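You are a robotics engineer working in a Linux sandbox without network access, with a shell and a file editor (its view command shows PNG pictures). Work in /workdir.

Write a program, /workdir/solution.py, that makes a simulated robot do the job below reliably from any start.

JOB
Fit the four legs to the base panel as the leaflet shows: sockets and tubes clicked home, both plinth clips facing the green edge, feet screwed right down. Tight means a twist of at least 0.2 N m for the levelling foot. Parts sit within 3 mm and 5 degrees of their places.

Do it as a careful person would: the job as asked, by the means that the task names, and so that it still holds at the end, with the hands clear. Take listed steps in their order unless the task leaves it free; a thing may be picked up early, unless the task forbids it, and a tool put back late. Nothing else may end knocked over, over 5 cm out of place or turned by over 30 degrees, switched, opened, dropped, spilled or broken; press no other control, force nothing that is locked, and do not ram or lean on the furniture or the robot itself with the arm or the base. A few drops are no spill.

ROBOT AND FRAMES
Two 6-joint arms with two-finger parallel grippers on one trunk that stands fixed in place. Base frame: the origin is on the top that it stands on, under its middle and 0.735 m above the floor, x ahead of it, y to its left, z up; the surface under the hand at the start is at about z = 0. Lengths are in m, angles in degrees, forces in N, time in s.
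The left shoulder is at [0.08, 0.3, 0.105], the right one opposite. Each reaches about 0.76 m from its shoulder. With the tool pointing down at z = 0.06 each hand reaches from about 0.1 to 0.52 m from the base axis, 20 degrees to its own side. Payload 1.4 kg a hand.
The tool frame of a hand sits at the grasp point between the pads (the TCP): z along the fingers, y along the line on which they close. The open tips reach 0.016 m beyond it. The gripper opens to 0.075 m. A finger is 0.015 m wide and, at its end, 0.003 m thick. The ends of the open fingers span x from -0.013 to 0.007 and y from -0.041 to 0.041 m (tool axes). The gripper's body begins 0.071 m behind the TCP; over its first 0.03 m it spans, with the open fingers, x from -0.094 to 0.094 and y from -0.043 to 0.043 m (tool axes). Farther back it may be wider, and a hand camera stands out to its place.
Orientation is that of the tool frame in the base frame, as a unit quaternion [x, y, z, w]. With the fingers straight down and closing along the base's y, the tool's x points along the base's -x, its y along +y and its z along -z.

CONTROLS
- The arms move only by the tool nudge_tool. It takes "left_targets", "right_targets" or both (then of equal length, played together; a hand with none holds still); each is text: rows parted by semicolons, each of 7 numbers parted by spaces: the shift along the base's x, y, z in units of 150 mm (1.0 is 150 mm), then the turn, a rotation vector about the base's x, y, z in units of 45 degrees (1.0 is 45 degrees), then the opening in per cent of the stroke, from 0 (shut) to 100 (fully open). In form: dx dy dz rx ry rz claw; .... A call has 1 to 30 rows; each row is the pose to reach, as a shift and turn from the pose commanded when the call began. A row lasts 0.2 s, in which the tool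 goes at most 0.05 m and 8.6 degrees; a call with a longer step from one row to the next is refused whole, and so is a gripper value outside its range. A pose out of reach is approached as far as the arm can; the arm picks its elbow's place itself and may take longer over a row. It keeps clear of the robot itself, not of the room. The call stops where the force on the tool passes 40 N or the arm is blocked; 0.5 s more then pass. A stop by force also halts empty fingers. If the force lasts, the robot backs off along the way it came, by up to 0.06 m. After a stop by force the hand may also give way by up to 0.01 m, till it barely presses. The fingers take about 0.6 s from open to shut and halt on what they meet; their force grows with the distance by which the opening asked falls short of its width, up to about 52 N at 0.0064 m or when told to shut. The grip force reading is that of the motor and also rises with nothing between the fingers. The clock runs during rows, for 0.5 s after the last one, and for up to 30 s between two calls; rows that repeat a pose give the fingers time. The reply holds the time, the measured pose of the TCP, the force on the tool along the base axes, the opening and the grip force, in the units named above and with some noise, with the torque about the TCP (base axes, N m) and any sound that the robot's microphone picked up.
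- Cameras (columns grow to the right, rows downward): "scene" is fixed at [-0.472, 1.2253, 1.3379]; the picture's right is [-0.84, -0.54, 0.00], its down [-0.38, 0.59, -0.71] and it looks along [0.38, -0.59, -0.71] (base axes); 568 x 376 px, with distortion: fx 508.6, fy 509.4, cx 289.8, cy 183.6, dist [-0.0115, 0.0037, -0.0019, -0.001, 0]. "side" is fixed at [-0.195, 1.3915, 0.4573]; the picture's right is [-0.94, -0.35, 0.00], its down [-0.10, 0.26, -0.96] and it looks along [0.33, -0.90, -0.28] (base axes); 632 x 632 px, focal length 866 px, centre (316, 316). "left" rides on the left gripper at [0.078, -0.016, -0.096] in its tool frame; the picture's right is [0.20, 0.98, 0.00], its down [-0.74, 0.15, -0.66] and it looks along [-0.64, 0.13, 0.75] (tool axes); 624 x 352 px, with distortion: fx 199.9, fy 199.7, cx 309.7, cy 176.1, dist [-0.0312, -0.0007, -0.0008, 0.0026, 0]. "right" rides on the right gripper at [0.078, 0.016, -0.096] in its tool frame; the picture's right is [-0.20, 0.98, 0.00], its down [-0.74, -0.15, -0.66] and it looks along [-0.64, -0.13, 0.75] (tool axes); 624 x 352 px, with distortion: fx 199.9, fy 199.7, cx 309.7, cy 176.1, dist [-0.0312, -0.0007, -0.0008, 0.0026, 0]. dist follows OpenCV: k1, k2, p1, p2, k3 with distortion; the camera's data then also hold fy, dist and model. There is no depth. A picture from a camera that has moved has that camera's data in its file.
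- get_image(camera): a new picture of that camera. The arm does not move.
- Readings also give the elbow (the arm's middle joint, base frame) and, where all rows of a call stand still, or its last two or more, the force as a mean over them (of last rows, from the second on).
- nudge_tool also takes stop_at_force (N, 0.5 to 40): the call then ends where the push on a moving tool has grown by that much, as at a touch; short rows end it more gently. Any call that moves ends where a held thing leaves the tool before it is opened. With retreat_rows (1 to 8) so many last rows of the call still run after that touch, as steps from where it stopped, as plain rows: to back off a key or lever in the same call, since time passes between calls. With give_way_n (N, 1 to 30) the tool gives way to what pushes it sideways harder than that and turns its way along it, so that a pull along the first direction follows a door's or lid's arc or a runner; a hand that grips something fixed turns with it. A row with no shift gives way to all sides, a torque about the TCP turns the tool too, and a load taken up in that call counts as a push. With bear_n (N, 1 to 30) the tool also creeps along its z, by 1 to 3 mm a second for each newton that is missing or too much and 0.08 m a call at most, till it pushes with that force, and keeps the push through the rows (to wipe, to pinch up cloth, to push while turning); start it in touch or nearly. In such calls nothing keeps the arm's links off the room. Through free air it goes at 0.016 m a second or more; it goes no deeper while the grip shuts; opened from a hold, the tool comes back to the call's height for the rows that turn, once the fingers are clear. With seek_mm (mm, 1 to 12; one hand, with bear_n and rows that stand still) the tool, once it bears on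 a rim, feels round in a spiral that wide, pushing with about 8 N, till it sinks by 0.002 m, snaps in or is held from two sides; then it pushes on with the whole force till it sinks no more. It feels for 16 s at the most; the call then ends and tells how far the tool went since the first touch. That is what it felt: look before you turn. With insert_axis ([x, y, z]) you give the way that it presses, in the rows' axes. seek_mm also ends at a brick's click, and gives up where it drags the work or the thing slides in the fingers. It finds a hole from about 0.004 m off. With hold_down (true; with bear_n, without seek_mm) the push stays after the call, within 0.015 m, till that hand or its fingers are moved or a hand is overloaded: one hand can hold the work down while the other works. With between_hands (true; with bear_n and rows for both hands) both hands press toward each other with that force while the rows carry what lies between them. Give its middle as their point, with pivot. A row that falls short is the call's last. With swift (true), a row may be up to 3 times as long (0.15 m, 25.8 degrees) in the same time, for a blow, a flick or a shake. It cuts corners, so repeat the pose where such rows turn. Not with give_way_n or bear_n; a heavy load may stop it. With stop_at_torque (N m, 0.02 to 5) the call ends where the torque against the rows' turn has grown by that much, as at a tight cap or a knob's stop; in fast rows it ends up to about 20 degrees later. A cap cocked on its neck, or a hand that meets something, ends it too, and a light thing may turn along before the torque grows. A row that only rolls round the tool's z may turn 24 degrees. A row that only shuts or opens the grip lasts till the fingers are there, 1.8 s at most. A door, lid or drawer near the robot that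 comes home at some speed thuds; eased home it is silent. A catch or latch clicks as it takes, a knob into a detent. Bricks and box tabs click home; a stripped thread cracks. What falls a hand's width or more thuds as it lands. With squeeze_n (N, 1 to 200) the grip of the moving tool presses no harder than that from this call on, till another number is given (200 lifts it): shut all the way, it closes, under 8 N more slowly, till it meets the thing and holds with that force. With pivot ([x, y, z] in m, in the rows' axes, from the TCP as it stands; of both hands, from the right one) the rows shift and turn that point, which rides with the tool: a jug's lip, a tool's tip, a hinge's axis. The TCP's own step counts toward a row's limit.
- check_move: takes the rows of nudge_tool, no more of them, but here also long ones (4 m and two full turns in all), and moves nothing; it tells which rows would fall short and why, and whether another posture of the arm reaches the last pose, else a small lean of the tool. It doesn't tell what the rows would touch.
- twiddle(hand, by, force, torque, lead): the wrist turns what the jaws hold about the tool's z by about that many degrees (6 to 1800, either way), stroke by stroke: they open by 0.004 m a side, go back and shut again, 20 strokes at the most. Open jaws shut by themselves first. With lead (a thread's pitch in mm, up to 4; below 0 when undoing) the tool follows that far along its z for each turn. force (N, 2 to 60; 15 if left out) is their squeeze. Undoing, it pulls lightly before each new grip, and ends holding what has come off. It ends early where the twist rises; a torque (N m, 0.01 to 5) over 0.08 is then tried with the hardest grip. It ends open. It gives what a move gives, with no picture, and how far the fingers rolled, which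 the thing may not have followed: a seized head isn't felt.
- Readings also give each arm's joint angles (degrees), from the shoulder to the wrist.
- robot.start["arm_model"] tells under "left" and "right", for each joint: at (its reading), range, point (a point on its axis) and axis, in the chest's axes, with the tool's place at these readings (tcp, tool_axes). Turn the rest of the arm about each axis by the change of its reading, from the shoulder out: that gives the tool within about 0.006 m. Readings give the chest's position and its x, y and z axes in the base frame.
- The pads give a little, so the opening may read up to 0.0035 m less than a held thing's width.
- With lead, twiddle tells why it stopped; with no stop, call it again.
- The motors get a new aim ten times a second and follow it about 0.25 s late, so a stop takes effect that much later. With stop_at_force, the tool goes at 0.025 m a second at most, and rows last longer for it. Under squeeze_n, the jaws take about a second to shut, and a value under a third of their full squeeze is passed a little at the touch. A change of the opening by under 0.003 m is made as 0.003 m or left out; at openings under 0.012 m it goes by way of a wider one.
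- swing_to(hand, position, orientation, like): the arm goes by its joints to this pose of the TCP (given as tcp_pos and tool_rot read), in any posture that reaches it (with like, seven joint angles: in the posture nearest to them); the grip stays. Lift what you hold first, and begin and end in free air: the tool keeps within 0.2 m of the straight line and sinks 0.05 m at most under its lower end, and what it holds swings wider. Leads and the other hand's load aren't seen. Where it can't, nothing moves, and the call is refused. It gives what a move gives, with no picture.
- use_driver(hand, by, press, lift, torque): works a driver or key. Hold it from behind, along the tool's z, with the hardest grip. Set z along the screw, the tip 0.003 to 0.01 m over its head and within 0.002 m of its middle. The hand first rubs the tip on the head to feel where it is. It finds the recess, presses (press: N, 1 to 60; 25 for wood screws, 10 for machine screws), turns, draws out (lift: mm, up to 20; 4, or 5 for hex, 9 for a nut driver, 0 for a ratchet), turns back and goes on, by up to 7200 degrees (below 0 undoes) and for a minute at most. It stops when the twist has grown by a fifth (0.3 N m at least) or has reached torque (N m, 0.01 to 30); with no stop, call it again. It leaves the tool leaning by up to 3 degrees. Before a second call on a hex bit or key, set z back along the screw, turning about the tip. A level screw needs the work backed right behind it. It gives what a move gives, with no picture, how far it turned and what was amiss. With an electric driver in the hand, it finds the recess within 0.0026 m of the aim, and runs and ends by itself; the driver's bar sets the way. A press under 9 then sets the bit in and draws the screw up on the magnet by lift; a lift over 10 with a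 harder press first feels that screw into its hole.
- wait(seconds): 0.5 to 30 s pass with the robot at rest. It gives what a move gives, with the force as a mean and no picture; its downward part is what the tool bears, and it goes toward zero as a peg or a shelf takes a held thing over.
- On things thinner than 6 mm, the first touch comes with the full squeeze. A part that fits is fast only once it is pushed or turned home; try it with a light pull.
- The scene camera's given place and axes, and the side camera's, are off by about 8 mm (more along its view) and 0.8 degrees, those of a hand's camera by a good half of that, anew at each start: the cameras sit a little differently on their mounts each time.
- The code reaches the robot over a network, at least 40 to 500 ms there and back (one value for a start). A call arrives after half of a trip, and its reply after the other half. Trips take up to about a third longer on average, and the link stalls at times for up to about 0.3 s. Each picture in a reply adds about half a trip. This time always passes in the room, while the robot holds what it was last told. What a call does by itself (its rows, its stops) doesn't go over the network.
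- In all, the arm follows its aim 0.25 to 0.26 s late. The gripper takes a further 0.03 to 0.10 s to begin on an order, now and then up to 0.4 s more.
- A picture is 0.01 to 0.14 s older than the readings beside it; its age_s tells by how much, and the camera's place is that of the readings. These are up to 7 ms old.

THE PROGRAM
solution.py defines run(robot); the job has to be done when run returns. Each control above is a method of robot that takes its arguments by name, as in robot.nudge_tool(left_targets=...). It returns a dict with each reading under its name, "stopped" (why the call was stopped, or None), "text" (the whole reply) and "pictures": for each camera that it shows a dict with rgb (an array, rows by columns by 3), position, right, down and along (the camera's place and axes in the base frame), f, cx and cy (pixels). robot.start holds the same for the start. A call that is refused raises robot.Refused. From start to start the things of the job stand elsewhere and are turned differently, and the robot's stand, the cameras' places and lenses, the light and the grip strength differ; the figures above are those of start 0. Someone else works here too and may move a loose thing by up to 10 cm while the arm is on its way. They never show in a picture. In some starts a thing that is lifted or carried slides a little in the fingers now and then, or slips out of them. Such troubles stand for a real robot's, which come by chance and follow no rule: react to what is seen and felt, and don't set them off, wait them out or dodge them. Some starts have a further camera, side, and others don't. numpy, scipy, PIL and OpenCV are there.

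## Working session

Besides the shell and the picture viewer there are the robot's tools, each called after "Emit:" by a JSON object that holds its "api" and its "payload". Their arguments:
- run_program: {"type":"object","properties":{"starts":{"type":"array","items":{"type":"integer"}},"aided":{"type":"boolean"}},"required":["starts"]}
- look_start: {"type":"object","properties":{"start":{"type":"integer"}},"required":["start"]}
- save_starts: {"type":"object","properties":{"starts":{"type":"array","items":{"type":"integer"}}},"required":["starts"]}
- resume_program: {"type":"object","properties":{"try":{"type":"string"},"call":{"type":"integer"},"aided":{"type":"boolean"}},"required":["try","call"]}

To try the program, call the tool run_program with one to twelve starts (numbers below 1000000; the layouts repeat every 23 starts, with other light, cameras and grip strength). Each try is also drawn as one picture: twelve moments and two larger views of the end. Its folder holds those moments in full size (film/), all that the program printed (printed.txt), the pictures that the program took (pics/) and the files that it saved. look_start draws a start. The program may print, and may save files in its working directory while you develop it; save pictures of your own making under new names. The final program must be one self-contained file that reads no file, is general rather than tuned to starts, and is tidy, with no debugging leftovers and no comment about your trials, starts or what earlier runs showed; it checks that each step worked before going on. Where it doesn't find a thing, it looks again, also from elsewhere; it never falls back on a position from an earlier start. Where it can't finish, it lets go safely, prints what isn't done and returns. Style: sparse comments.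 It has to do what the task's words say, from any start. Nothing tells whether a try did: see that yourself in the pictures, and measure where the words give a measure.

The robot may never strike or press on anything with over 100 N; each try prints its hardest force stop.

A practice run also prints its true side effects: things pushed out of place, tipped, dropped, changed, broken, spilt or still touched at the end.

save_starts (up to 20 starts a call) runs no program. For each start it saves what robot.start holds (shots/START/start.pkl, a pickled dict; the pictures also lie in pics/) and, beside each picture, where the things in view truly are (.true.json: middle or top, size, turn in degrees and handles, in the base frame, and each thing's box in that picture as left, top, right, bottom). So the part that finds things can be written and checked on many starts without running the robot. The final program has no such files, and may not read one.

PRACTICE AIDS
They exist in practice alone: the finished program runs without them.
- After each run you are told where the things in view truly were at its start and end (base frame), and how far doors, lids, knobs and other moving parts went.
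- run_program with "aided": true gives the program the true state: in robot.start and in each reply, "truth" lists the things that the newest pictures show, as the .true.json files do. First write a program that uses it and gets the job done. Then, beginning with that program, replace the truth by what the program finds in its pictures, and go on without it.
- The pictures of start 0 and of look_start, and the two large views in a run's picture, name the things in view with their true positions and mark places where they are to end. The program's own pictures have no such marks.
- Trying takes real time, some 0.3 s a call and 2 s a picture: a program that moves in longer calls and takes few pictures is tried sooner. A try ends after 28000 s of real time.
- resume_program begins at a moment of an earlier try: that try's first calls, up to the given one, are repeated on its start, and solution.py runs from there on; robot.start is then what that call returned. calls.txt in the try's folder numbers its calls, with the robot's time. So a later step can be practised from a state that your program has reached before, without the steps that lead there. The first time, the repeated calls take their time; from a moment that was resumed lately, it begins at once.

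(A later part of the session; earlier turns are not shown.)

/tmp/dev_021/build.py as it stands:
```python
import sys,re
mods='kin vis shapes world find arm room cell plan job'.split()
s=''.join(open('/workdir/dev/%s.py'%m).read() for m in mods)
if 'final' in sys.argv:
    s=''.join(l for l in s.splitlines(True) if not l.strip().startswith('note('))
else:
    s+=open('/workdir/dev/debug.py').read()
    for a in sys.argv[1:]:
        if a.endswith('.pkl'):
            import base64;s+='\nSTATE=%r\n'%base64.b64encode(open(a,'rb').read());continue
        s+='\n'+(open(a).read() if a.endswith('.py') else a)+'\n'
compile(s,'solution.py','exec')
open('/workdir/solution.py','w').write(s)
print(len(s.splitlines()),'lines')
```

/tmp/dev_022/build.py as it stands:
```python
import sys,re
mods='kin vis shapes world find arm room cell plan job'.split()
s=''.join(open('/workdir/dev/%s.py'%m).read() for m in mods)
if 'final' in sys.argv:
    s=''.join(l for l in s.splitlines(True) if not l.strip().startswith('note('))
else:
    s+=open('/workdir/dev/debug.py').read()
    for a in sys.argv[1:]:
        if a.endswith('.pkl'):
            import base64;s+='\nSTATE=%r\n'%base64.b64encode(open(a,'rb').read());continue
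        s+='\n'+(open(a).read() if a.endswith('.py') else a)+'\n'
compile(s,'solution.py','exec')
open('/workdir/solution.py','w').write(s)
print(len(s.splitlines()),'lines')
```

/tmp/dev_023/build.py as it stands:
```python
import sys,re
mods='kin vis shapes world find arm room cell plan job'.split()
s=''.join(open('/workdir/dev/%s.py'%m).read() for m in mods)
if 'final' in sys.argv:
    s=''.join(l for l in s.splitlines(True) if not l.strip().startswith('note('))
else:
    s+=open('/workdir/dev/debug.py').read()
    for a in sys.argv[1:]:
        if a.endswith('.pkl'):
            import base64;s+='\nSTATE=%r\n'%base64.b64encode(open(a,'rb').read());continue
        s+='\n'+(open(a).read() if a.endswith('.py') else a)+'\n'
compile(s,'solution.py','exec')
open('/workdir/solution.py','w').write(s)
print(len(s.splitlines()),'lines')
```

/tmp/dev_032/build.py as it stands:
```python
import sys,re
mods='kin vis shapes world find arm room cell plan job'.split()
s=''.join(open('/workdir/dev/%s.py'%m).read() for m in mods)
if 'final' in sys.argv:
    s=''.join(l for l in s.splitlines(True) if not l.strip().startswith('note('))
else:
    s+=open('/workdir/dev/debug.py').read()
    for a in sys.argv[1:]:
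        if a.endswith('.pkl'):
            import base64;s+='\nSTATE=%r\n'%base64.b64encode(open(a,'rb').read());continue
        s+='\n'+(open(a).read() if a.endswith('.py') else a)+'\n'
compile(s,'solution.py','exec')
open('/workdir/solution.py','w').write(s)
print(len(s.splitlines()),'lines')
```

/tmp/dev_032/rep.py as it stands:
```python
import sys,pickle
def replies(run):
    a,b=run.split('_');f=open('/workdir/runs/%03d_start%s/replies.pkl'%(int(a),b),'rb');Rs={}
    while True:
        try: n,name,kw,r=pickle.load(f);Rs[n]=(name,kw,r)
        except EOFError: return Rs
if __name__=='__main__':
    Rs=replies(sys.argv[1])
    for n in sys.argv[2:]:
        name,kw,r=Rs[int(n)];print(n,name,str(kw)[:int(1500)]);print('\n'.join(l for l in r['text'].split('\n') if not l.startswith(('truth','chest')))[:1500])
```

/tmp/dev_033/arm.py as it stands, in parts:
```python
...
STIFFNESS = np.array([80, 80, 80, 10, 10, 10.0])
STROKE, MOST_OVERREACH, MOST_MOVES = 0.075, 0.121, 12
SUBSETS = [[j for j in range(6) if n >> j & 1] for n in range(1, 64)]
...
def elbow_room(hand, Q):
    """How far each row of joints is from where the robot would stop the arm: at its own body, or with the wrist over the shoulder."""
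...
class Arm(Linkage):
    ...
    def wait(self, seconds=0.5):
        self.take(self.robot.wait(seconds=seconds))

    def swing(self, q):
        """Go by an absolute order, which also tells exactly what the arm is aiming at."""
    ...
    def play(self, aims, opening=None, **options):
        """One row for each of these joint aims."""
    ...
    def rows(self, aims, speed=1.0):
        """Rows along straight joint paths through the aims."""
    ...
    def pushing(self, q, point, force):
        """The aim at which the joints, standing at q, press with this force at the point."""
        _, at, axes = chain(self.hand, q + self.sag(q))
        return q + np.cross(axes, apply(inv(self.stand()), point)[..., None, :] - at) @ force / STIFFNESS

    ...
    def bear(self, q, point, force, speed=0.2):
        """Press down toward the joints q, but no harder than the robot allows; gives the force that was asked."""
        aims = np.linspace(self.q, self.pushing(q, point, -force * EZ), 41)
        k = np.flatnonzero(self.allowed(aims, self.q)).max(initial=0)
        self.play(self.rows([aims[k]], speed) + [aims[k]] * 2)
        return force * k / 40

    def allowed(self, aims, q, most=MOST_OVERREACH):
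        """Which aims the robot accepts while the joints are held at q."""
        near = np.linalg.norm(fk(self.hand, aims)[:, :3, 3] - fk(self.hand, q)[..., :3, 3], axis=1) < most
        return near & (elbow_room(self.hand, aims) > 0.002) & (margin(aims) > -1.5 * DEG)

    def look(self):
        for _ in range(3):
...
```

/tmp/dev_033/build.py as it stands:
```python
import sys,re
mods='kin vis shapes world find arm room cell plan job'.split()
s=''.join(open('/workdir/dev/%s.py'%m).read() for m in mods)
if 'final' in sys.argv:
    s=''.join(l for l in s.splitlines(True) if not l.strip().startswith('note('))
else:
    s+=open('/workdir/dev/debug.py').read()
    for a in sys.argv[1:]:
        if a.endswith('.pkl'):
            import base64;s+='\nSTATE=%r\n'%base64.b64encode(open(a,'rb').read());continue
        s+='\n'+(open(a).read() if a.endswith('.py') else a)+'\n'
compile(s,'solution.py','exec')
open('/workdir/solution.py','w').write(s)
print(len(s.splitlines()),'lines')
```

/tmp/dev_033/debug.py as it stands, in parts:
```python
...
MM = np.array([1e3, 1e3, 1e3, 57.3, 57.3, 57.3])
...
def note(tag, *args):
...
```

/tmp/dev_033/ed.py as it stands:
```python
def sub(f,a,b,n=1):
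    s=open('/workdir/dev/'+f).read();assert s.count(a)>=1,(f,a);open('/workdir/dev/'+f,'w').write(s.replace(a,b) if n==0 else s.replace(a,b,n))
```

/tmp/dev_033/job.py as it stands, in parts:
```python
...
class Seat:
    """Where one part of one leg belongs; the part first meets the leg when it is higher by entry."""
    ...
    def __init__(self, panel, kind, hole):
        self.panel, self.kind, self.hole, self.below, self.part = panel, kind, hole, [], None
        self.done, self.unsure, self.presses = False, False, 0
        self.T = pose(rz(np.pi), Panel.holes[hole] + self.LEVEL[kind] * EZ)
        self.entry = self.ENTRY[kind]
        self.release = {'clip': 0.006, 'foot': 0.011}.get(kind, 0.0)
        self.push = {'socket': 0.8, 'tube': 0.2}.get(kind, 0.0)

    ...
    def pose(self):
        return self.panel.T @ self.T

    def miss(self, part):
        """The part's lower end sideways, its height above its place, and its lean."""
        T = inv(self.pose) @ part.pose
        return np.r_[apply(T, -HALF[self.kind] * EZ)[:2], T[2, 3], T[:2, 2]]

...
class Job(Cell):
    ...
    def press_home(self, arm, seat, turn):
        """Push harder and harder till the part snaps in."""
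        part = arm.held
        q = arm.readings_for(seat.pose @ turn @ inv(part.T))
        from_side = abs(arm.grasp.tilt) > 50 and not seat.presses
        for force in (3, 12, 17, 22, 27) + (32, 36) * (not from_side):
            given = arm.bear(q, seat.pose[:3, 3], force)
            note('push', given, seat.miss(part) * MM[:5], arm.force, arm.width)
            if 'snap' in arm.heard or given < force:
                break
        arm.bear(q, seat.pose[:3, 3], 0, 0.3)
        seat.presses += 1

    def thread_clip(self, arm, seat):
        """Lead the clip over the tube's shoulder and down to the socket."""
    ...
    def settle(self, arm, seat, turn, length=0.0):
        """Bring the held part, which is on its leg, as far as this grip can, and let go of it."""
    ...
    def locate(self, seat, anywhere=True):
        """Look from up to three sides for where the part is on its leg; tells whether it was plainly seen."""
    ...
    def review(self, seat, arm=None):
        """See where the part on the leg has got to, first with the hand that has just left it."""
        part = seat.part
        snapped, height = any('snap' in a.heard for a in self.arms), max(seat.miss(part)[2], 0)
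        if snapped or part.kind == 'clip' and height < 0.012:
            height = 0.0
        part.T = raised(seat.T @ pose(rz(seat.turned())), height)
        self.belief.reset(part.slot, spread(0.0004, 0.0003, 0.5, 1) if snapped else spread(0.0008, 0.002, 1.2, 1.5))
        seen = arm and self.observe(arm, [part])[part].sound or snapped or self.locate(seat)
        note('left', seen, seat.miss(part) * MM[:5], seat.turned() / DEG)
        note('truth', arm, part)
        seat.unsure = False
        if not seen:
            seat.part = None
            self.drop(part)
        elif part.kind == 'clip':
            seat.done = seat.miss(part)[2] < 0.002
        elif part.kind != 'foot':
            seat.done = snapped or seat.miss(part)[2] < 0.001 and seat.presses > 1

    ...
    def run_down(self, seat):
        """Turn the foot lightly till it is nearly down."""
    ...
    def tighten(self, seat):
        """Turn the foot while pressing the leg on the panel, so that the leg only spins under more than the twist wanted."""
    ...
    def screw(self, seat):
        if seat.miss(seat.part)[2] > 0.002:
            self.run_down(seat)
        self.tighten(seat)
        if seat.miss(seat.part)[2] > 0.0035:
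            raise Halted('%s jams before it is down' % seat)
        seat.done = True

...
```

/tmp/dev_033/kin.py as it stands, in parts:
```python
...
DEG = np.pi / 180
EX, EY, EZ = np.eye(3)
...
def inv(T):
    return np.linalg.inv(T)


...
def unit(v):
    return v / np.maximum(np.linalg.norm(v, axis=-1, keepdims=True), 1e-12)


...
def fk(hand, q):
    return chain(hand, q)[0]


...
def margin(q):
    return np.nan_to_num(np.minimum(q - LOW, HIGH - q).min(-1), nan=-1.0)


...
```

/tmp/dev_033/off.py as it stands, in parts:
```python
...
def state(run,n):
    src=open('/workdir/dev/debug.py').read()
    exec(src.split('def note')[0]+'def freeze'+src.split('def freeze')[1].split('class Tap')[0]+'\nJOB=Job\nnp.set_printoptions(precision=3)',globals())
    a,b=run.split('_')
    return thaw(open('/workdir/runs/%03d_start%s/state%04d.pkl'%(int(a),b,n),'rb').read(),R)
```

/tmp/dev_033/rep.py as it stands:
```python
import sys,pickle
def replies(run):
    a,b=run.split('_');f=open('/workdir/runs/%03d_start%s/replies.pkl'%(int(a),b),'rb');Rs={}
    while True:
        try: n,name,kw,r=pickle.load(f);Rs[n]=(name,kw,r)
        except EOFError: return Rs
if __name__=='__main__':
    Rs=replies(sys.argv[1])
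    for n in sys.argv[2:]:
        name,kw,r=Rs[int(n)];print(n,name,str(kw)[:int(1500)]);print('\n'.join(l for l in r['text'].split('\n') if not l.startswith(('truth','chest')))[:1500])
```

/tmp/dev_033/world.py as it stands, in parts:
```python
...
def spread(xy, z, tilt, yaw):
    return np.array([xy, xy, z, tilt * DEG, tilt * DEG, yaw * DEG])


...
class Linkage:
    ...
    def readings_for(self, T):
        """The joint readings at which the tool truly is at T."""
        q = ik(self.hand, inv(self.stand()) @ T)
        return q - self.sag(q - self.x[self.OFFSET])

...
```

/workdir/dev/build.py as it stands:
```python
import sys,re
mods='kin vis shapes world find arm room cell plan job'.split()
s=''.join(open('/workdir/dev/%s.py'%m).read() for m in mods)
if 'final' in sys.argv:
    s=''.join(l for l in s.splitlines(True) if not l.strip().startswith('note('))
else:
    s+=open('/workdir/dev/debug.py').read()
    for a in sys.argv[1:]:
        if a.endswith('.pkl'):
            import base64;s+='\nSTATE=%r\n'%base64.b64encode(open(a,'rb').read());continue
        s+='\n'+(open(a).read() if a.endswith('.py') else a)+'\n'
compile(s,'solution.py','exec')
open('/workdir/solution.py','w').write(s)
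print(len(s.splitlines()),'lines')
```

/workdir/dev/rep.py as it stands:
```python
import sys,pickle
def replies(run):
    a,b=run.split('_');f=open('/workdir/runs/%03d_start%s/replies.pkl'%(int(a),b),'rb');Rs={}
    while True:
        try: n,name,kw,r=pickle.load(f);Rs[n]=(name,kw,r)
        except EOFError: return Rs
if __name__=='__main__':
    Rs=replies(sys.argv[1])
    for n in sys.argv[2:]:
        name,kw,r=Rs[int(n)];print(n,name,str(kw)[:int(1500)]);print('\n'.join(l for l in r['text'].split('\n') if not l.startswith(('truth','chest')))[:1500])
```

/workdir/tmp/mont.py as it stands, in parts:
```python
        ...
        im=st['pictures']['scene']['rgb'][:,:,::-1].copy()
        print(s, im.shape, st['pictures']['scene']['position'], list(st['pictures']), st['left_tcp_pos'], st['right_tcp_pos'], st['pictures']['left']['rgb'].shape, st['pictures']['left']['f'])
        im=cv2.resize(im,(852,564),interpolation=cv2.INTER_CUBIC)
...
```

```bash
cd /workdir/dev; cat > hook_b.py <<'E'
def show(arm, tag, seat, part):
    r = arm.reply
    print(tag, [l.replace(arm.hand + '_', '') for l in r['text'].split('\n') if not l.startswith((arm.other.hand, 'chest', arm.hand + '_tool', arm.hand + '_elb', arm.hand + '_joint', arm.hand + '_grip', arm.hand + ' joints', arm.hand + '_fing'))], seat.miss(part) * MM[:5])

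def _work(self):
    seat = self.seat
    arm = next(a for a in self.arms if a.held)
    part, turn = arm.held, self.turn_
    q = arm.readings_for(seat.pose @ turn @ inv(part.T))
    point = seat.pose[:3, 3]
    for force in (3, 12, 17, 27):
        given = arm.bear(q, point, force)
    show(arm, given, seat, part)
    last = given
    for F in (25, 29, 33, 37):
        aim = arm.pushing(q, point, -F * EZ)
        axis = unit(fk(arm.hand, aim)[:3, 3] - fk(arm.hand, arm.aim)[:3, 3])
        try:
            arm.play(arm.rows([aim], 0.2) + [aim] * 2, bear_n=float(min(30, -axis[2] * (F - 1))), insert_axis=axis.tolist())
        except Halted as why:
            print(why)
            show(arm, F, seat, part)
            break
        show(arm, F, seat, part)
    try:
        arm.swing(q)
        show(arm, 'swing', seat, part)
    except Halted as why:
        print(why)
    arm.wait()
    show(arm, 'wait', seat, part)
    print((arm.q - q) / DEG)
    raise RuntimeError('stop')
Job.work = _work
Job.wind_up = lambda self: None
E
python3 build.py ../runs/034_start137/state0306.pkl hook_b.py
```

```text
2275 lines
```

Emit:
{"api": "resume_program", "payload": {"try": "034_start137", "call": 306}}

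```text
start 137: the program ran to its end; ended at 564 s after 10 calls; force stops 0; side effects: lg tube4 is still touched; picture: runs/036_start137/film.png
truly, at the start (base frame, m): plinth clip middle [0.525, 0.4, 0.009], turned -89.0 degrees; plinth clip middle [0.558, -0.257, 0.009], turned -39.0 degrees; leg socket middle [0.144, 0.332, 0.022], turned -81.0 degrees; leg tube middle [0.265, 0.397, 0.017], turned -56.0 degrees; levelling foot middle [0.469, 0.308, 0.021], turned 101.0 degrees; leg socket middle [0.114, 0.015, 0.022], turned -99.0 degrees; leg tube middle [0.187, -0.241, 0.017], turned -114.0 degrees; levelling foot middle [0.408, -0.239, 0.021], turned -113.0 degrees; leg socket middle [0.274, 0.255, 0.028], turned -112.0 degrees; leg tube middle [0.394, 0.374, 0.017], turned 171.0 degrees; levelling foot middle [0.177, 0.457, 0.021], turned 157.0 degrees; leg socket middle [0.438, -0.133, 0.022], turned -87.0 degrees; leg tube middle [0.287, -0.291, 0.017], turned -127.0 degrees; levelling foot middle [0.462, -0.346, 0.021], turned -53.0 degrees; socket block middle [0.231, 0.272, 0.009], turned -112.0 degrees; socket block middle [0.336, -0.142, 0.009], turned -87.0 degrees
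truly, at the end (base frame, m): plinth clip middle [0.525, 0.4, 0.009], turned -89.0 degrees; leg socket middle [0.275, 0.15, 0.028], turned -84.0 degrees; leg tube middle [0.265, 0.397, 0.017], turned -56.0 degrees; levelling foot middle [0.469, 0.308, 0.021], turned 101.0 degrees; leg socket middle [0.455, 0.15, 0.028], turned -68.0 degrees; leg tube middle [0.187, -0.241, 0.017], turned -114.0 degrees; levelling foot middle [0.408, -0.239, 0.021], turned -113.0 degrees; leg socket middle [0.275, -0.02, 0.028], turned -148.0 degrees; leg tube middle [0.394, 0.374, 0.017], turned 171.0 degrees; levelling foot middle [0.177, 0.457, 0.021], turned 157.0 degrees; leg socket middle [0.455, -0.02, 0.028], turned 13.0 degrees; leg tube middle [0.455, -0.021, 0.077], turned 141.0 degrees; levelling foot middle [0.462, -0.346, 0.021], turned -53.0 degrees; base panel middle [0.365, 0.065, 0.009], turned -90.0 degrees; socket block middle [0.336, -0.142, 0.009], turned -87.0 degrees; leg leaflet middle [0.634, 0.065, 0.133], turned -90.0 degrees
21.6 ['time: 553.7', 'tcp_pos: [0.4506, -0.0135, 0.0746]', 'force: [0.1, -0.3, 20.7]', 'mean force: [0.32, -0.22, 20.85]', 'torque: [-0.08, -0.1, -0.01]'] [ 4.392 -0.897 -5.592 -1.402  0.631]
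25 ['time: 555.6', 'tcp_pos: [0.4496, -0.014, 0.0722]', 'force: [-0.3, 0.0, 23.4]', 'mean force: [-0.33, -0.66, 23.73]', 'torque: [-0.03, -0.04, 0.01]'] [ 5.628 -0.155 -7.784 -1.712  0.436]
29 ['time: 557.5', 'tcp_pos: [0.4485, -0.014, 0.0667]', 'force: [1.5, 1.1, 27.1]', 'mean force: [0.43, 0.69, 26.86]', 'torque: [-0.26, -0.26, -0.09]', 'heard: snap'] [  6.609   0.89  -13.476  -2.056  -0.101]
33 ['time: 559.5', 'tcp_pos: [0.4477, -0.0135, 0.0654]', 'force: [2.2, 1.4, 31.7]', 'mean force: [1.03, 1.11, 32.1]', 'torque: [-0.31, -0.11, -0.04]'] [  7.513   0.585 -14.727  -2.203  -0.102]
the right arm stopped in row 4 (right hand): the arm was blocked; the commanded pose is now the measured one
37 ['time: 561.0', 'tcp_pos: [0.4511, -0.0129, 0.0773]', 'force: [0.5, 0.6, 1.6]', 'torque: [-0.18, 0.08, -0.18]', 'stops so far: 1', 'stopped in row 4 (right hand): the arm was blocked; the commanded pose is now the measured one'] [ 2.555 -1.38  -3.903 -0.401  0.971]
swing ['time: 562.1', 'tcp_pos: [0.4527, -0.0137, 0.0803]', 'force: [-0.5, -0.8, -1.4]', 'torque: [-0.11, -0.13, -0.05]', 'stops so far: 1'] [ 0.424 -0.558 -0.902  0.242  0.79 ]
wait ['time: 563.6', 'tcp_pos: [0.4527, -0.0136, 0.0804]', 'force: [0.0, -0.6, -1.1]', 'mean force: [0.2, -1.03, -1.47]', 'torque: [-0.09, -0.09, -0.03]', 'stops so far: 1'] [ 0.419 -0.65  -0.816  0.252  0.803]
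[-0.016 -0.686  1.207 -1.412 -0.194 -0.079]
Stopped: stop
Not done: the back right tube, the back left tube, the front right tube, the front left tube, the front right clip, the front left clip, the front right foot, the front left foot, the back right foot, the back left foot
```

```bash
cd /workdir/dev; cat > t72.py <<'E'
from off import *
from rep import replies
job=state('34_137',306)
arm=next(a for a in job.arms if a.held);seat=job.seat;part=arm.held
q=arm.readings_for(seat.pose@job.turn_@inv(part.T))
Rs=replies('36_137')
for F,n in zip((25,29,33,37),(311,312,313,313)):
    aim=arm.pushing(q,seat.pose[:3,3],-F*EZ)
    T=fk(arm.hand,aim);m=np.array(Rs[n][2]['right_tcp_pos'])
    print(F,np.linalg.norm(T[:3,3]-m),np.linalg.norm(T[:3,3]-fk(arm.hand,q)[:3,3]),(aim-q)/DEG,Rot.from_matrix(T[:3,:3]@fk(arm.hand,q)[:3,:3].T).magnitude()/DEG,margin(aim)/DEG,elbow_room(arm.hand,aim[None]),Rs[n][1].get('bear_n'))
for n in range(311,315): print(n,Rs[n][1])
E
OMP_NUM_THREADS=1 python3 t72.py | cut -c1-700
```

```text
25 0.13269494678931087 0.14173813169983115 [  0.      7.955   4.883   4.272 -21.014  -0.084] 27.067193487355688 13.998071488689733 [0.167] 19.068765571154216
29 0.14876922722213234 0.16306193615348932 [  0.      9.228   5.665   4.956 -24.377  -0.098] 31.371921688179206 13.984573462890255 [0.167] 21.118636567816953
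33 0.16826631159282365 0.18389943455025382 [  0.     10.5     6.446   5.639 -27.739  -0.111] 35.665189708655554 13.971075437090764 [0.168] 22.78443019169579
37 0.18869980859090457 0.20421324505445315 [  0.     11.773   7.227   6.323 -31.101  -0.125] 39.94538577781743 13.957577411291274 [0.169] 22.78443019169579
311 {'right_targets': '-0.02262 -0.00731 -0.03219 -0.00238 0.02539 -0.00221 0.00000; -0.04563 -0.01487 -0.06387 -0.00477 0.05075 -0.00467 0.00000; -0.06900 -0.02268 -0.09504 -0.00718 0.07609 -0.00737 0.00000; -0.06900 -0.02268 -0.09504 -0.00718 0.07609 -0.00737 0.00000; -0.06900 -0.02268 -0.09504 -0.00718 0.07609 -0.00737 0.00000', 'bear_n': 19.068765571154216, 'insert_axis': [-0.5768617534006848, -0.18960374272620673, -0.7945318987980923]}
312 {'right_targets': '-0.02975 -0.00955 -0.03742 -0.00167 0.03181 -0.00431 0.00000; -0.06004 -0.01941 -0.07401 -0.00338 0.06356 -0.00900 0.00000; -0.09086 -0.02956 -0.10975 -0.00512 0.09524 -0.01408 0.00000; -0.09086 -0.02956 -0.10975 -0.00512 0.09524 -0.01408 0.00000; -0.09086 -0.02956 -0.10975 -0.00512 0.09524 -0.01408 0.00000', 'bear_n': 21.118636567816953, 'insert_axis': [-0.6243883336217056, -0.2031396713532289, -0.7542370202791769]}
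313 {'right_targets': '-0.03132 -0.01043 -0.03488 -0.00181 0.03162 -0.00547 0.00000; -0.06311 -0.02111 -0.06889 -0.00366 0.06316 -0.01133 0.00000; -0.09536 -0.03203 -0.10201 -0.00556 0.09462 -0.01757 0.00000; -0.09536 -0.03203 -0.10201 -0.00556 0.09462 -0.01757 0.00000; -0.09536 -0.03203 -0.10201 -0.00556 0.09462 -0.01757 0.00000', 'bear_n': 22.78443019169579, 'insert_axis': [-0.6656225416840051, -0.22356987339741216, -0.7120134434904934]}
314 {'right_targets': '-0.03269 -0.01114 -0.03223 -0.00197 0.03138 -0.00662 0.00000; -0.06578 -0.02249 -0.06356 -0.00401 0.06267 -0.01363 0.00000; -0.09927 -0.03403 -0.09399 -0.00610 0.09388 -0.02101 0.00000; -0.09927 -0.03403 -0.09399 -0.00610 0.09388 -0.02101 0.00000; -0.09927 -0.03403 -0.09399 -0.00610 0.09388 -0.02101 0.00000', 'bear_n': 24.017413403121832, 'insert_axis': [-0.7046749360388814, -0.2415442304147241, -0.6671503723089398]}
```

View /workdir/runs/033_start137/film.png

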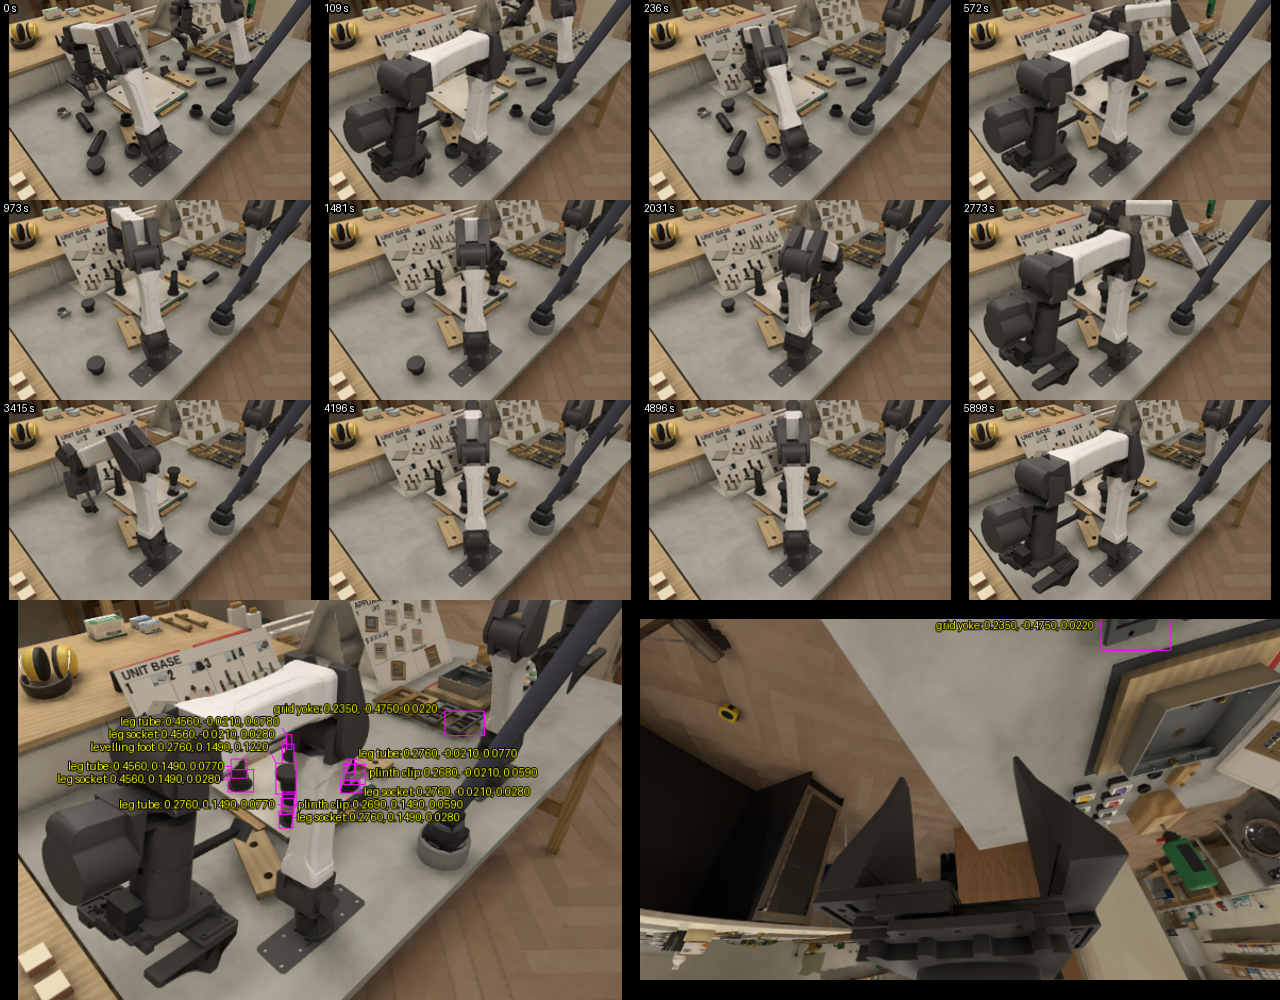

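```bash
cd /workdir/dev; cp -r /workdir/dev /tmp/dev_033b 2>/dev/null; python3 - <<'E'
from ed import sub
sub('arm.py', "STROKE, MOST_OVERREACH, MOST_MOVES = 0.075, 0.121, 12", "STROKE, MOST_OVERREACH, BEARING_OVERREACH, MOST_MOVES = 0.075, 0.121, 0.163, 12")
sub('arm.py', '''        """Press down toward the joints q, but no harder than the robot allows; gives the force that was asked."""
        aims = np.linspace(self.q, self.pushing(q, point, -force * EZ), 41)
        k = np.flatnonzero(self.allowed(aims, self.q)).max(initial=0)
        self.play(self.rows([aims[k]], speed) + [aims[k]] * 2)
        return force * k / 40
''', '''        """Press down toward the joints q, but no harder than the robot allows; gives the force that was asked.

        With bear_n the aim may lie farther beyond the tool, but it also creeps by an unknown amount."""
        aims = np.linspace(self.q, self.pushing(q, point, -force * EZ), 41)
        k = np.flatnonzero(self.allowed(aims, self.q, BEARING_OVERREACH)).max(initial=0)
        force, path, options = force * k / 40, fk(self.hand, aims)[:, :3, 3], {}
        if np.linalg.norm(path[k] - path[0]) > MOST_OVERREACH:
            axis = unit(path[k] - path[k - 1])
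            self.in_step, options = False, dict(bear_n=float(np.clip(axis[2] * (1 - force), 1, 30)), insert_axis=axis.tolist())
        self.play(self.rows([aims[k]], speed) + [aims[k]] * 2, **options)
        return force
''')
sub('job.py', '''        for force in (3, 12, 17, 22, 27) + (32, 36) * (not from_side):
''', '''        seat.presses += 1
        for force in (3, 12, 17, 22, 27) + (31, 35, 38) * (not from_side):
''')
sub('job.py', '''        arm.bear(q, seat.pose[:3, 3], 0, 0.3)
        seat.presses += 1
''', '''        if arm.in_step:
            arm.bear(q, seat.pose[:3, 3], 0, 0.3)
        else:
            arm.swing(q)
        note('eased', seat.miss(part) * MM[:5], arm.force, arm.width)
''')
sub('job.py', "seat.done = snapped or seat.miss(part)[2] < 0.001 and seat.presses > 1", "seat.done = home or seat.miss(part)[2] < 0.001 and seat.presses > 3")
sub('job.py', '''        snapped, height = any('snap' in a.heard for a in self.arms), max(seat.miss(part)[2], 0)
        if snapped or part.kind''', '''        home, height = seat.screwed or any('snap' in a.heard for a in self.arms), max(seat.miss(part)[2], 0)
        if home or part.kind''')
sub('job.py', "spread(0.0004, 0.0003, 0.5, 1) if snapped else", "spread(0.0004, 0.0003, 0.5, 1) if home else")
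sub('job.py', "[part].sound or snapped or self.locate(seat)", "[part].sound or home or self.locate(seat)")
sub('job.py', "self.done, self.unsure, self.presses = False, False, 0", "self.done, self.unsure, self.screwed, self.presses = False, False, False, 0")
sub('job.py', '''            self.run_down(seat)
        self.tighten(seat)
''', '''            self.run_down(seat)
        seat.screwed = seat.miss(seat.part)[2] < 0.002
        self.tighten(seat)
''')
E
cat > hook_c.py <<'E'
Seat.screwed = False
_work = Job.work
def work(self):
    seat = self.seat
    arm = next(a for a in self.arms if a.held)
    seat.part, arm.held.below = arm.held, seat.below
    try:
        self.settle(arm, seat, self.turn_)
    except Halted as why:
        note('TROUBLE', why)
        self.trouble = why
    self.seats = [s for s in self.seats if s.kind in ('socket', 'tube')]
    _work(self)
Job.work = work
E
grep -n "snapped" job.py; python3 build.py ../runs/034_start137/state0306.pkl hook_c.py
```

```text
2265 lines
```

Emit:
{"api": "resume_program", "payload": {"try": "034_start137", "call": 306}}

```text
start 137: the program ran to its end; ended at 988 s after 272 calls; force stops 0; side effects: none; picture: runs/037_start137/film.png
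truly, at the start (base frame, m): plinth clip middle [0.525, 0.4, 0.009], turned -89.0 degrees; plinth clip middle [0.558, -0.257, 0.009], turned -39.0 degrees; leg socket middle [0.144, 0.332, 0.022], turned -81.0 degrees; leg tube middle [0.265, 0.397, 0.017], turned -56.0 degrees; levelling foot middle [0.469, 0.308, 0.021], turned 101.0 degrees; leg socket middle [0.114, 0.015, 0.022], turned -99.0 degrees; leg tube middle [0.187, -0.241, 0.017], turned -114.0 degrees; levelling foot middle [0.408, -0.239, 0.021], turned -113.0 degrees; leg socket middle [0.274, 0.255, 0.028], turned -112.0 degrees; leg tube middle [0.394, 0.374, 0.017], turned 171.0 degrees; levelling foot middle [0.177, 0.457, 0.021], turned 157.0 degrees; leg socket middle [0.438, -0.133, 0.022], turned -87.0 degrees; leg tube middle [0.287, -0.291, 0.017], turned -127.0 degrees; levelling foot middle [0.462, -0.346, 0.021], turned -53.0 degrees; socket block middle [0.231, 0.272, 0.009], turned -112.0 degrees; socket block middle [0.336, -0.142, 0.009], turned -87.0 degrees
truly, at the end (base frame, m): plinth clip middle [0.525, 0.4, 0.009], turned -89.0 degrees; leg socket middle [0.275, 0.15, 0.028], turned -84.0 degrees; leg tube middle [0.455, 0.15, 0.077], turned 94.0 degrees; levelling foot middle [0.469, 0.308, 0.021], turned 101.0 degrees; leg socket middle [0.455, 0.15, 0.028], turned -67.0 degrees; leg tube middle [0.275, -0.02, 0.077], turned -41.0 degrees; levelling foot middle [0.408, -0.239, 0.021], turned -113.0 degrees; leg socket middle [0.275, -0.02, 0.028], turned -148.0 degrees; leg tube middle [0.274, 0.15, 0.077], turned 81.0 degrees; levelling foot middle [0.177, 0.457, 0.021], turned 157.0 degrees; leg socket middle [0.455, -0.02, 0.028], turned 13.0 degrees; leg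 tube middle [0.455, -0.02, 0.077], turned 141.0 degrees; levelling foot middle [0.462, -0.346, 0.021], turned -53.0 degrees; long green tile middle [0.14, 0.654, 0.009], turned 0.0 degrees; grid yoke middle [0.235, -0.475, 0.022], turned -90.0 degrees; long green tile middle [0.14, 0.723, 0.009], turned 0.0 degrees
Setback: the tube does not go in
All four legs are fitted.
```

```bash
cd /workdir/runs/037_start137; grep -n "push\|checkpoint\|TROUBLE\|said\|eased\|left \(True\|False\)\|hover\|sunk\|tried\|deliver\|reach" notes.txt | cut -c1-200
```

```text
1:547 #307 push 3 [0.8 -1.1 1.9 0.0 0.8] [1.6 -0.2 1.0] 0.0326
2:550 #308 push 12 [2.3 -1.9 -2.0 -0.7 0.9] [0.2 0.3 11.0] 0.0326
3:552 #309 push 17 [3.4 -1.0 -3.9 -1.2 0.6] [-0.3 -1.0 16.2] 0.0326
4:554 #310 push 22 [3.9 -1.5 -5.1 -1.4 0.6] [-0.2 -1.2 20.7] 0.0326
5:556 #311 push 27 [6.2 -0.3 -10.1 -1.9 0.1] [0.8 0.5 25.7] 0.0326
6:558 #312 said ['heard: snap']
7:558 #312 push 31 [7.2 0.6 -14.2 -2.0 -0.0] [0.9 1.1 29.4] 0.0326
8:559 #313 eased [0.8 -1.2 -1.4 0.0 0.7] [1.2 0.4 -1.6] 0.0326
10:566 #318 left True [-0.154 -0.015 -0.058 0.686 0.061] -29.95
12:566 #318 checkpoint 
14:566 #318 reach left tube [0.271 0.397 0.017] tilt 70
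25:607 #334 deliver 3 3.117
46:629 #349 hover [-0.8 0.3 33.0 1.4 0.0]
47:633 #351 sunk [0.7 0.9 27.4 0.5 0.0] [-0.5 0.9 2.0]
48:634 #352 tried [-2.4 2.7 27.1 1.1 -0.8] [0.4 0.9 3.0]
59:644 #360 hover [-1.7 0.2 35.3 0.9 -0.1]
60:648 #362 sunk [-0.9 0.2 27.5 -0.2 -0.0] [-0.7 0.2 1.2]
61:649 #363 tried [-5.2 2.1 27.4 1.7 -0.9] [0.4 1.2 3.6]
78:663 #375 hover [-1.0 1.6 33.4 0.7 -0.3]
79:667 #377 sunk [-0.5 2.1 27.5 -0.3 -0.4] [-1.0 0.5 1.3]
80:669 #378 tried [-4.7 3.6 27.3 1.4 -1.1] [0.2 1.6 3.4]
90:675 #384 hover [-0.2 -1.7 34.9 1.3 0.7]
91:679 #386 sunk [1.1 -1.3 27.8 0.1 0.6] [-1.7 0.0 1.7]
92:681 #387 tried [-2.8 1.8 27.4 1.8 -0.6] [0.6 1.1 3.5]
108:693 #398 hover [-2.1 -0.7 33.1 0.2 0.2]
109:697 #400 sunk [-0.9 -0.1 27.9 -0.6 0.1] [-2.1 0.4 2.1]
110:699 #401 tried [-7.0 2.6 27.5 2.0 -0.7] [-0.0 0.8 3.5]
121:707 #408 hover [0.8 0.3 33.2 -0.2 -0.3]
122:711 #410 sunk [1.8 1.0 27.7 -1.0 -0.3] [-1.5 0.4 1.5]
123:712 #411 tried [-2.5 3.2 27.4 1.4 -0.9] [0.7 1.0 3.4]
124:712 #411 TROUBLE the tube does not go in
125:717 #414 deliver 3 3.109
140:731 #426 hover [-1.3 -0.2 33.1 1.1 0.0]
141:735 #428 sunk [-0.3 0.0 27.4 0.2 0.0] [-0.9 0.8 2.1]
142:736 #429 tried [-3.3 1.9 27.3 1.6 -0.6] [-0.0 0.8 3.0]
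164:762 #449 hover [-2.1 3.5 32.4 1.1 0.2]
165:765 #451 sunk [-1.5 3.4 27.7 0.4 0.2] [-1.7 0.4 1.6]
166:766 #452 tried [-5.8 6.6 27.2 1.6 -1.1] [0.4 0.6 3.3]
174:774 #459 hover [0.2 -3.1 33.9 2.1 0.9]
175:778 #461 sunk [0.8 -3.0 27.1 1.1 0.8] [-1.1 -0.4 1.0]
176:780 #462 tried [0.7 -1.1 23.0 1.0 -0.1] [0.28 0.42 0.64]
177:782 #463 push 3 [1.0 -1.9 1.9 -0.0 0.2] [0.4 -0.8 2.2] 0.0329
178:785 #464 push 12 [1.6 -2.8 -0.5 -0.4 0.4] [-0.9 0.3 12.5] 0.0329
179:787 #465 said ['heard: snap']
180:787 #465 push 17 [3.9 -2.6 -2.8 -1.1 0.5] [0.3 -0.1 17.4] 0.0329
181:790 #466 eased [0.6 -1.1 1.0 -0.0 0.1] [0.3 -0.0 1.4] 0.0329
183:796 #471 left True [-0.199 -0.217 -0.282 0.132 0.068] 110.2
185:796 #471 checkpoint 
187:796 #471 reach right tube [0.189 -0.244 0.017] tilt -90
198:829 #485 deliver 0 1000
207:849 #497 reach right tube [0.31 -0.351 0.017] tilt -45
217:870 #511 deliver 0 2.733
233:893 #526 hover [-1.2 -0.6 32.7 0.5 0.7]
234:896 #528 sunk [0.5 0.2 25.1 -1.0 -0.0] [-1.8 -0.5 0.8]
235:898 #529 tried [1.0 -0.3 11.6 -1.2 -0.1] [1.9 0.6 -0.2]
236:900 #530 push 3 [0.218 0.109 0.773 -0.07 0.073] [1.0 0.6 3.0] 0.0326
237:902 #531 push 12 [-0.6 1.6 -1.7 0.2 -0.4] [-0.3 0.8 10.0] 0.0326
238:904 #532 push 17 [-0.3 1.8 -2.9 0.3 -0.6] [0.1 1.0 15.6] 0.0326
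239:906 #533 push 22 [-0.6 2.5 -4.0 0.3 -0.8] [-0.8 0.7 20.1] 0.0326
240:908 #534 said ['heard: snap']
241:908 #534 push 27 [-0.8 2.7 -5.6 0.1 -1.1] [0.6 -0.2 25.5] 0.0326
242:912 #535 eased [0.4 0.3 -1.1 -0.4 -0.1] [1.1 0.1 0.2] 0.0326
244:916 #539 left True [0.056 -0.084 -0.05 -0.534 0.308] 119.8
246:916 #539 checkpoint 
248:916 #539 reach left tube [0.401 0.372 0.017] tilt -45
259:944 #554 deliver 1 1.866
271:960 #564 hover [-1.7 0.0 32.7 1.6 -0.9]
272:963 #566 sunk [0.4 -0.0 26.0 -0.5 -0.9] [-0.09 0.07 0.24]
273:965 #567 tried [0.3 0.1 16.0 -1.0 -0.5] [1.3 0.7 -0.3]
274:967 #568 push 3 [0.3 -0.6 1.4 0.2 0.2] [-0.6 -1.4 1.1] 0.0329
275:969 #569 push 12 [0.5 -2.2 -1.2 0.0 0.8] [0.4 -0.3 11.1] 0.0329
276:971 #570 push 17 [1.0 -2.6 -1.8 -0.1 1.0] [0.4 -0.1 16.6] 0.0329
277:973 #571 push 22 [1.0 -3.2 -2.5 -0.2 1.2] [-0.1 -0.2 21.5] 0.0329
278:975 #572 said ['heard: snap']
279:975 #572 push 27 [2.5 -3.1 -4.5 -0.6 1.3] [1.1 0.6 25.6] 0.0329
280:978 #573 eased [0.807 -0.023 -0.474 -0.375 0.131] [0.74 0.59 0.43] 0.0329
282:983 #577 left True [0.079 0.007 0.035 -0.026 -0.274] -99.86
284:983 #577 checkpoint 
```

```bash
cd /workdir/dev; python3 build.py final && python3 lint.py; diff final_033.txt ../solution.py; cp ../solution.py final_038.txt; rm -rf /tmp/dev_038; cp -r /workdir/dev /tmp/dev_038; python3 build.py
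```

```text
2095 lines
unused run
unused arg edges eye
unused arg edges step
unused arg edges step
default never overridden outline pixels
default never overridden best_views most
default never overridden pushes way
default never overridden pushes count
default never overridden __init__ inner
default never overridden __init__ outer
default never overridden __init__ wing
default never overridden __init__ top
default never overridden __init__ turn
default never overridden __init__ back
default never overridden __init__ ahead
default never overridden __init__ aside
default never overridden __init__ gape
default never overridden __init__ cost
default never overridden find least
default never overridden line step
default never used allowed most
158 0
834c834
< STROKE, MOST_OVERREACH, MOST_MOVES = 0.075, 0.121, 12
---
> STROKE, MOST_OVERREACH, BEARING_OVERREACH, MOST_MOVES = 0.075, 0.121, 0.163, 12
1048c1048,1050
<         """Press down toward the joints q, but no harder than the robot allows; gives the force that was asked."""
---
>         """Press down toward the joints q, but no harder than the robot allows; gives the force that was asked.
> 
>         With bear_n the aim may lie farther beyond the tool, but it also creeps by an unknown amount."""
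1050,1052c1052,1058
<         k = np.flatnonzero(self.allowed(aims, self.q)).max(initial=0)
<         self.play(self.rows([aims[k]], speed) + [aims[k]] * 2)
<         return force * k / 40
---
>         k = np.flatnonzero(self.allowed(aims, self.q, BEARING_OVERREACH)).max(initial=0)
>         force, path, options = force * k / 40, fk(self.hand, aims)[:, :3, 3], {}
>         if np.linalg.norm(path[k] - path[0]) > MOST_OVERREACH:
>             axis = unit(path[k] - path[k - 1])
>             self.in_step, options = False, dict(bear_n=float(np.clip(axis[2] * (1 - force), 1, 30)), insert_axis=axis.tolist())
>         self.play(self.rows([aims[k]], speed) + [aims[k]] * 2, **options)
>         return force
1558c1564
<         self.done, self.unsure, self.presses = False, False, 0
---
>         self.done, self.unsure, self.screwed, self.presses = False, False, False, 0
1789c1795,1796
<         for force in (3, 12, 17, 22, 27) + (32, 36) * (not from_side):
---
>         seat.presses += 1
>         for force in (3, 12, 17, 22, 27) + (31, 35, 38) * (not from_side):
1793,1794c1800,1803
<         arm.bear(q, seat.pose[:3, 3], 0, 0.3)
<         seat.presses += 1
---
>         if arm.in_step:
>             arm.bear(q, seat.pose[:3, 3], 0, 0.3)
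>         else:
>             arm.swing(q)
1866,1867c1875,1876
<         snapped, height = any('snap' in a.heard for a in self.arms), max(seat.miss(part)[2], 0)
<         if snapped or part.kind == 'clip' and height < 0.012:
---
>         home, height = seat.screwed or any('snap' in a.heard for a in self.arms), max(seat.miss(part)[2], 0)
>         if home or part.kind == 'clip' and height < 0.012:
1870,1871c1879,1880
<         self.belief.reset(part.slot, spread(0.0004, 0.0003, 0.5, 1) if snapped else spread(0.0008, 0.002, 1.2, 1.5))
<         seen = arm and self.observe(arm, [part])[part].sound or snapped or self.locate(seat)
---
>         self.belief.reset(part.slot, spread(0.0004, 0.0003, 0.5, 1) if home else spread(0.0008, 0.002, 1.2, 1.5))
>         seen = arm and self.observe(arm, [part])[part].sound or home or self.locate(seat)
1879c1888
<             seat.done = snapped or seat.miss(part)[2] < 0.001 and seat.presses > 1
---
>             seat.done = home or seat.miss(part)[2] < 0.001 and seat.presses > 3
1962a1972
>         seat.screwed = seat.miss(seat.part)[2] < 0.002
2247 lines
```

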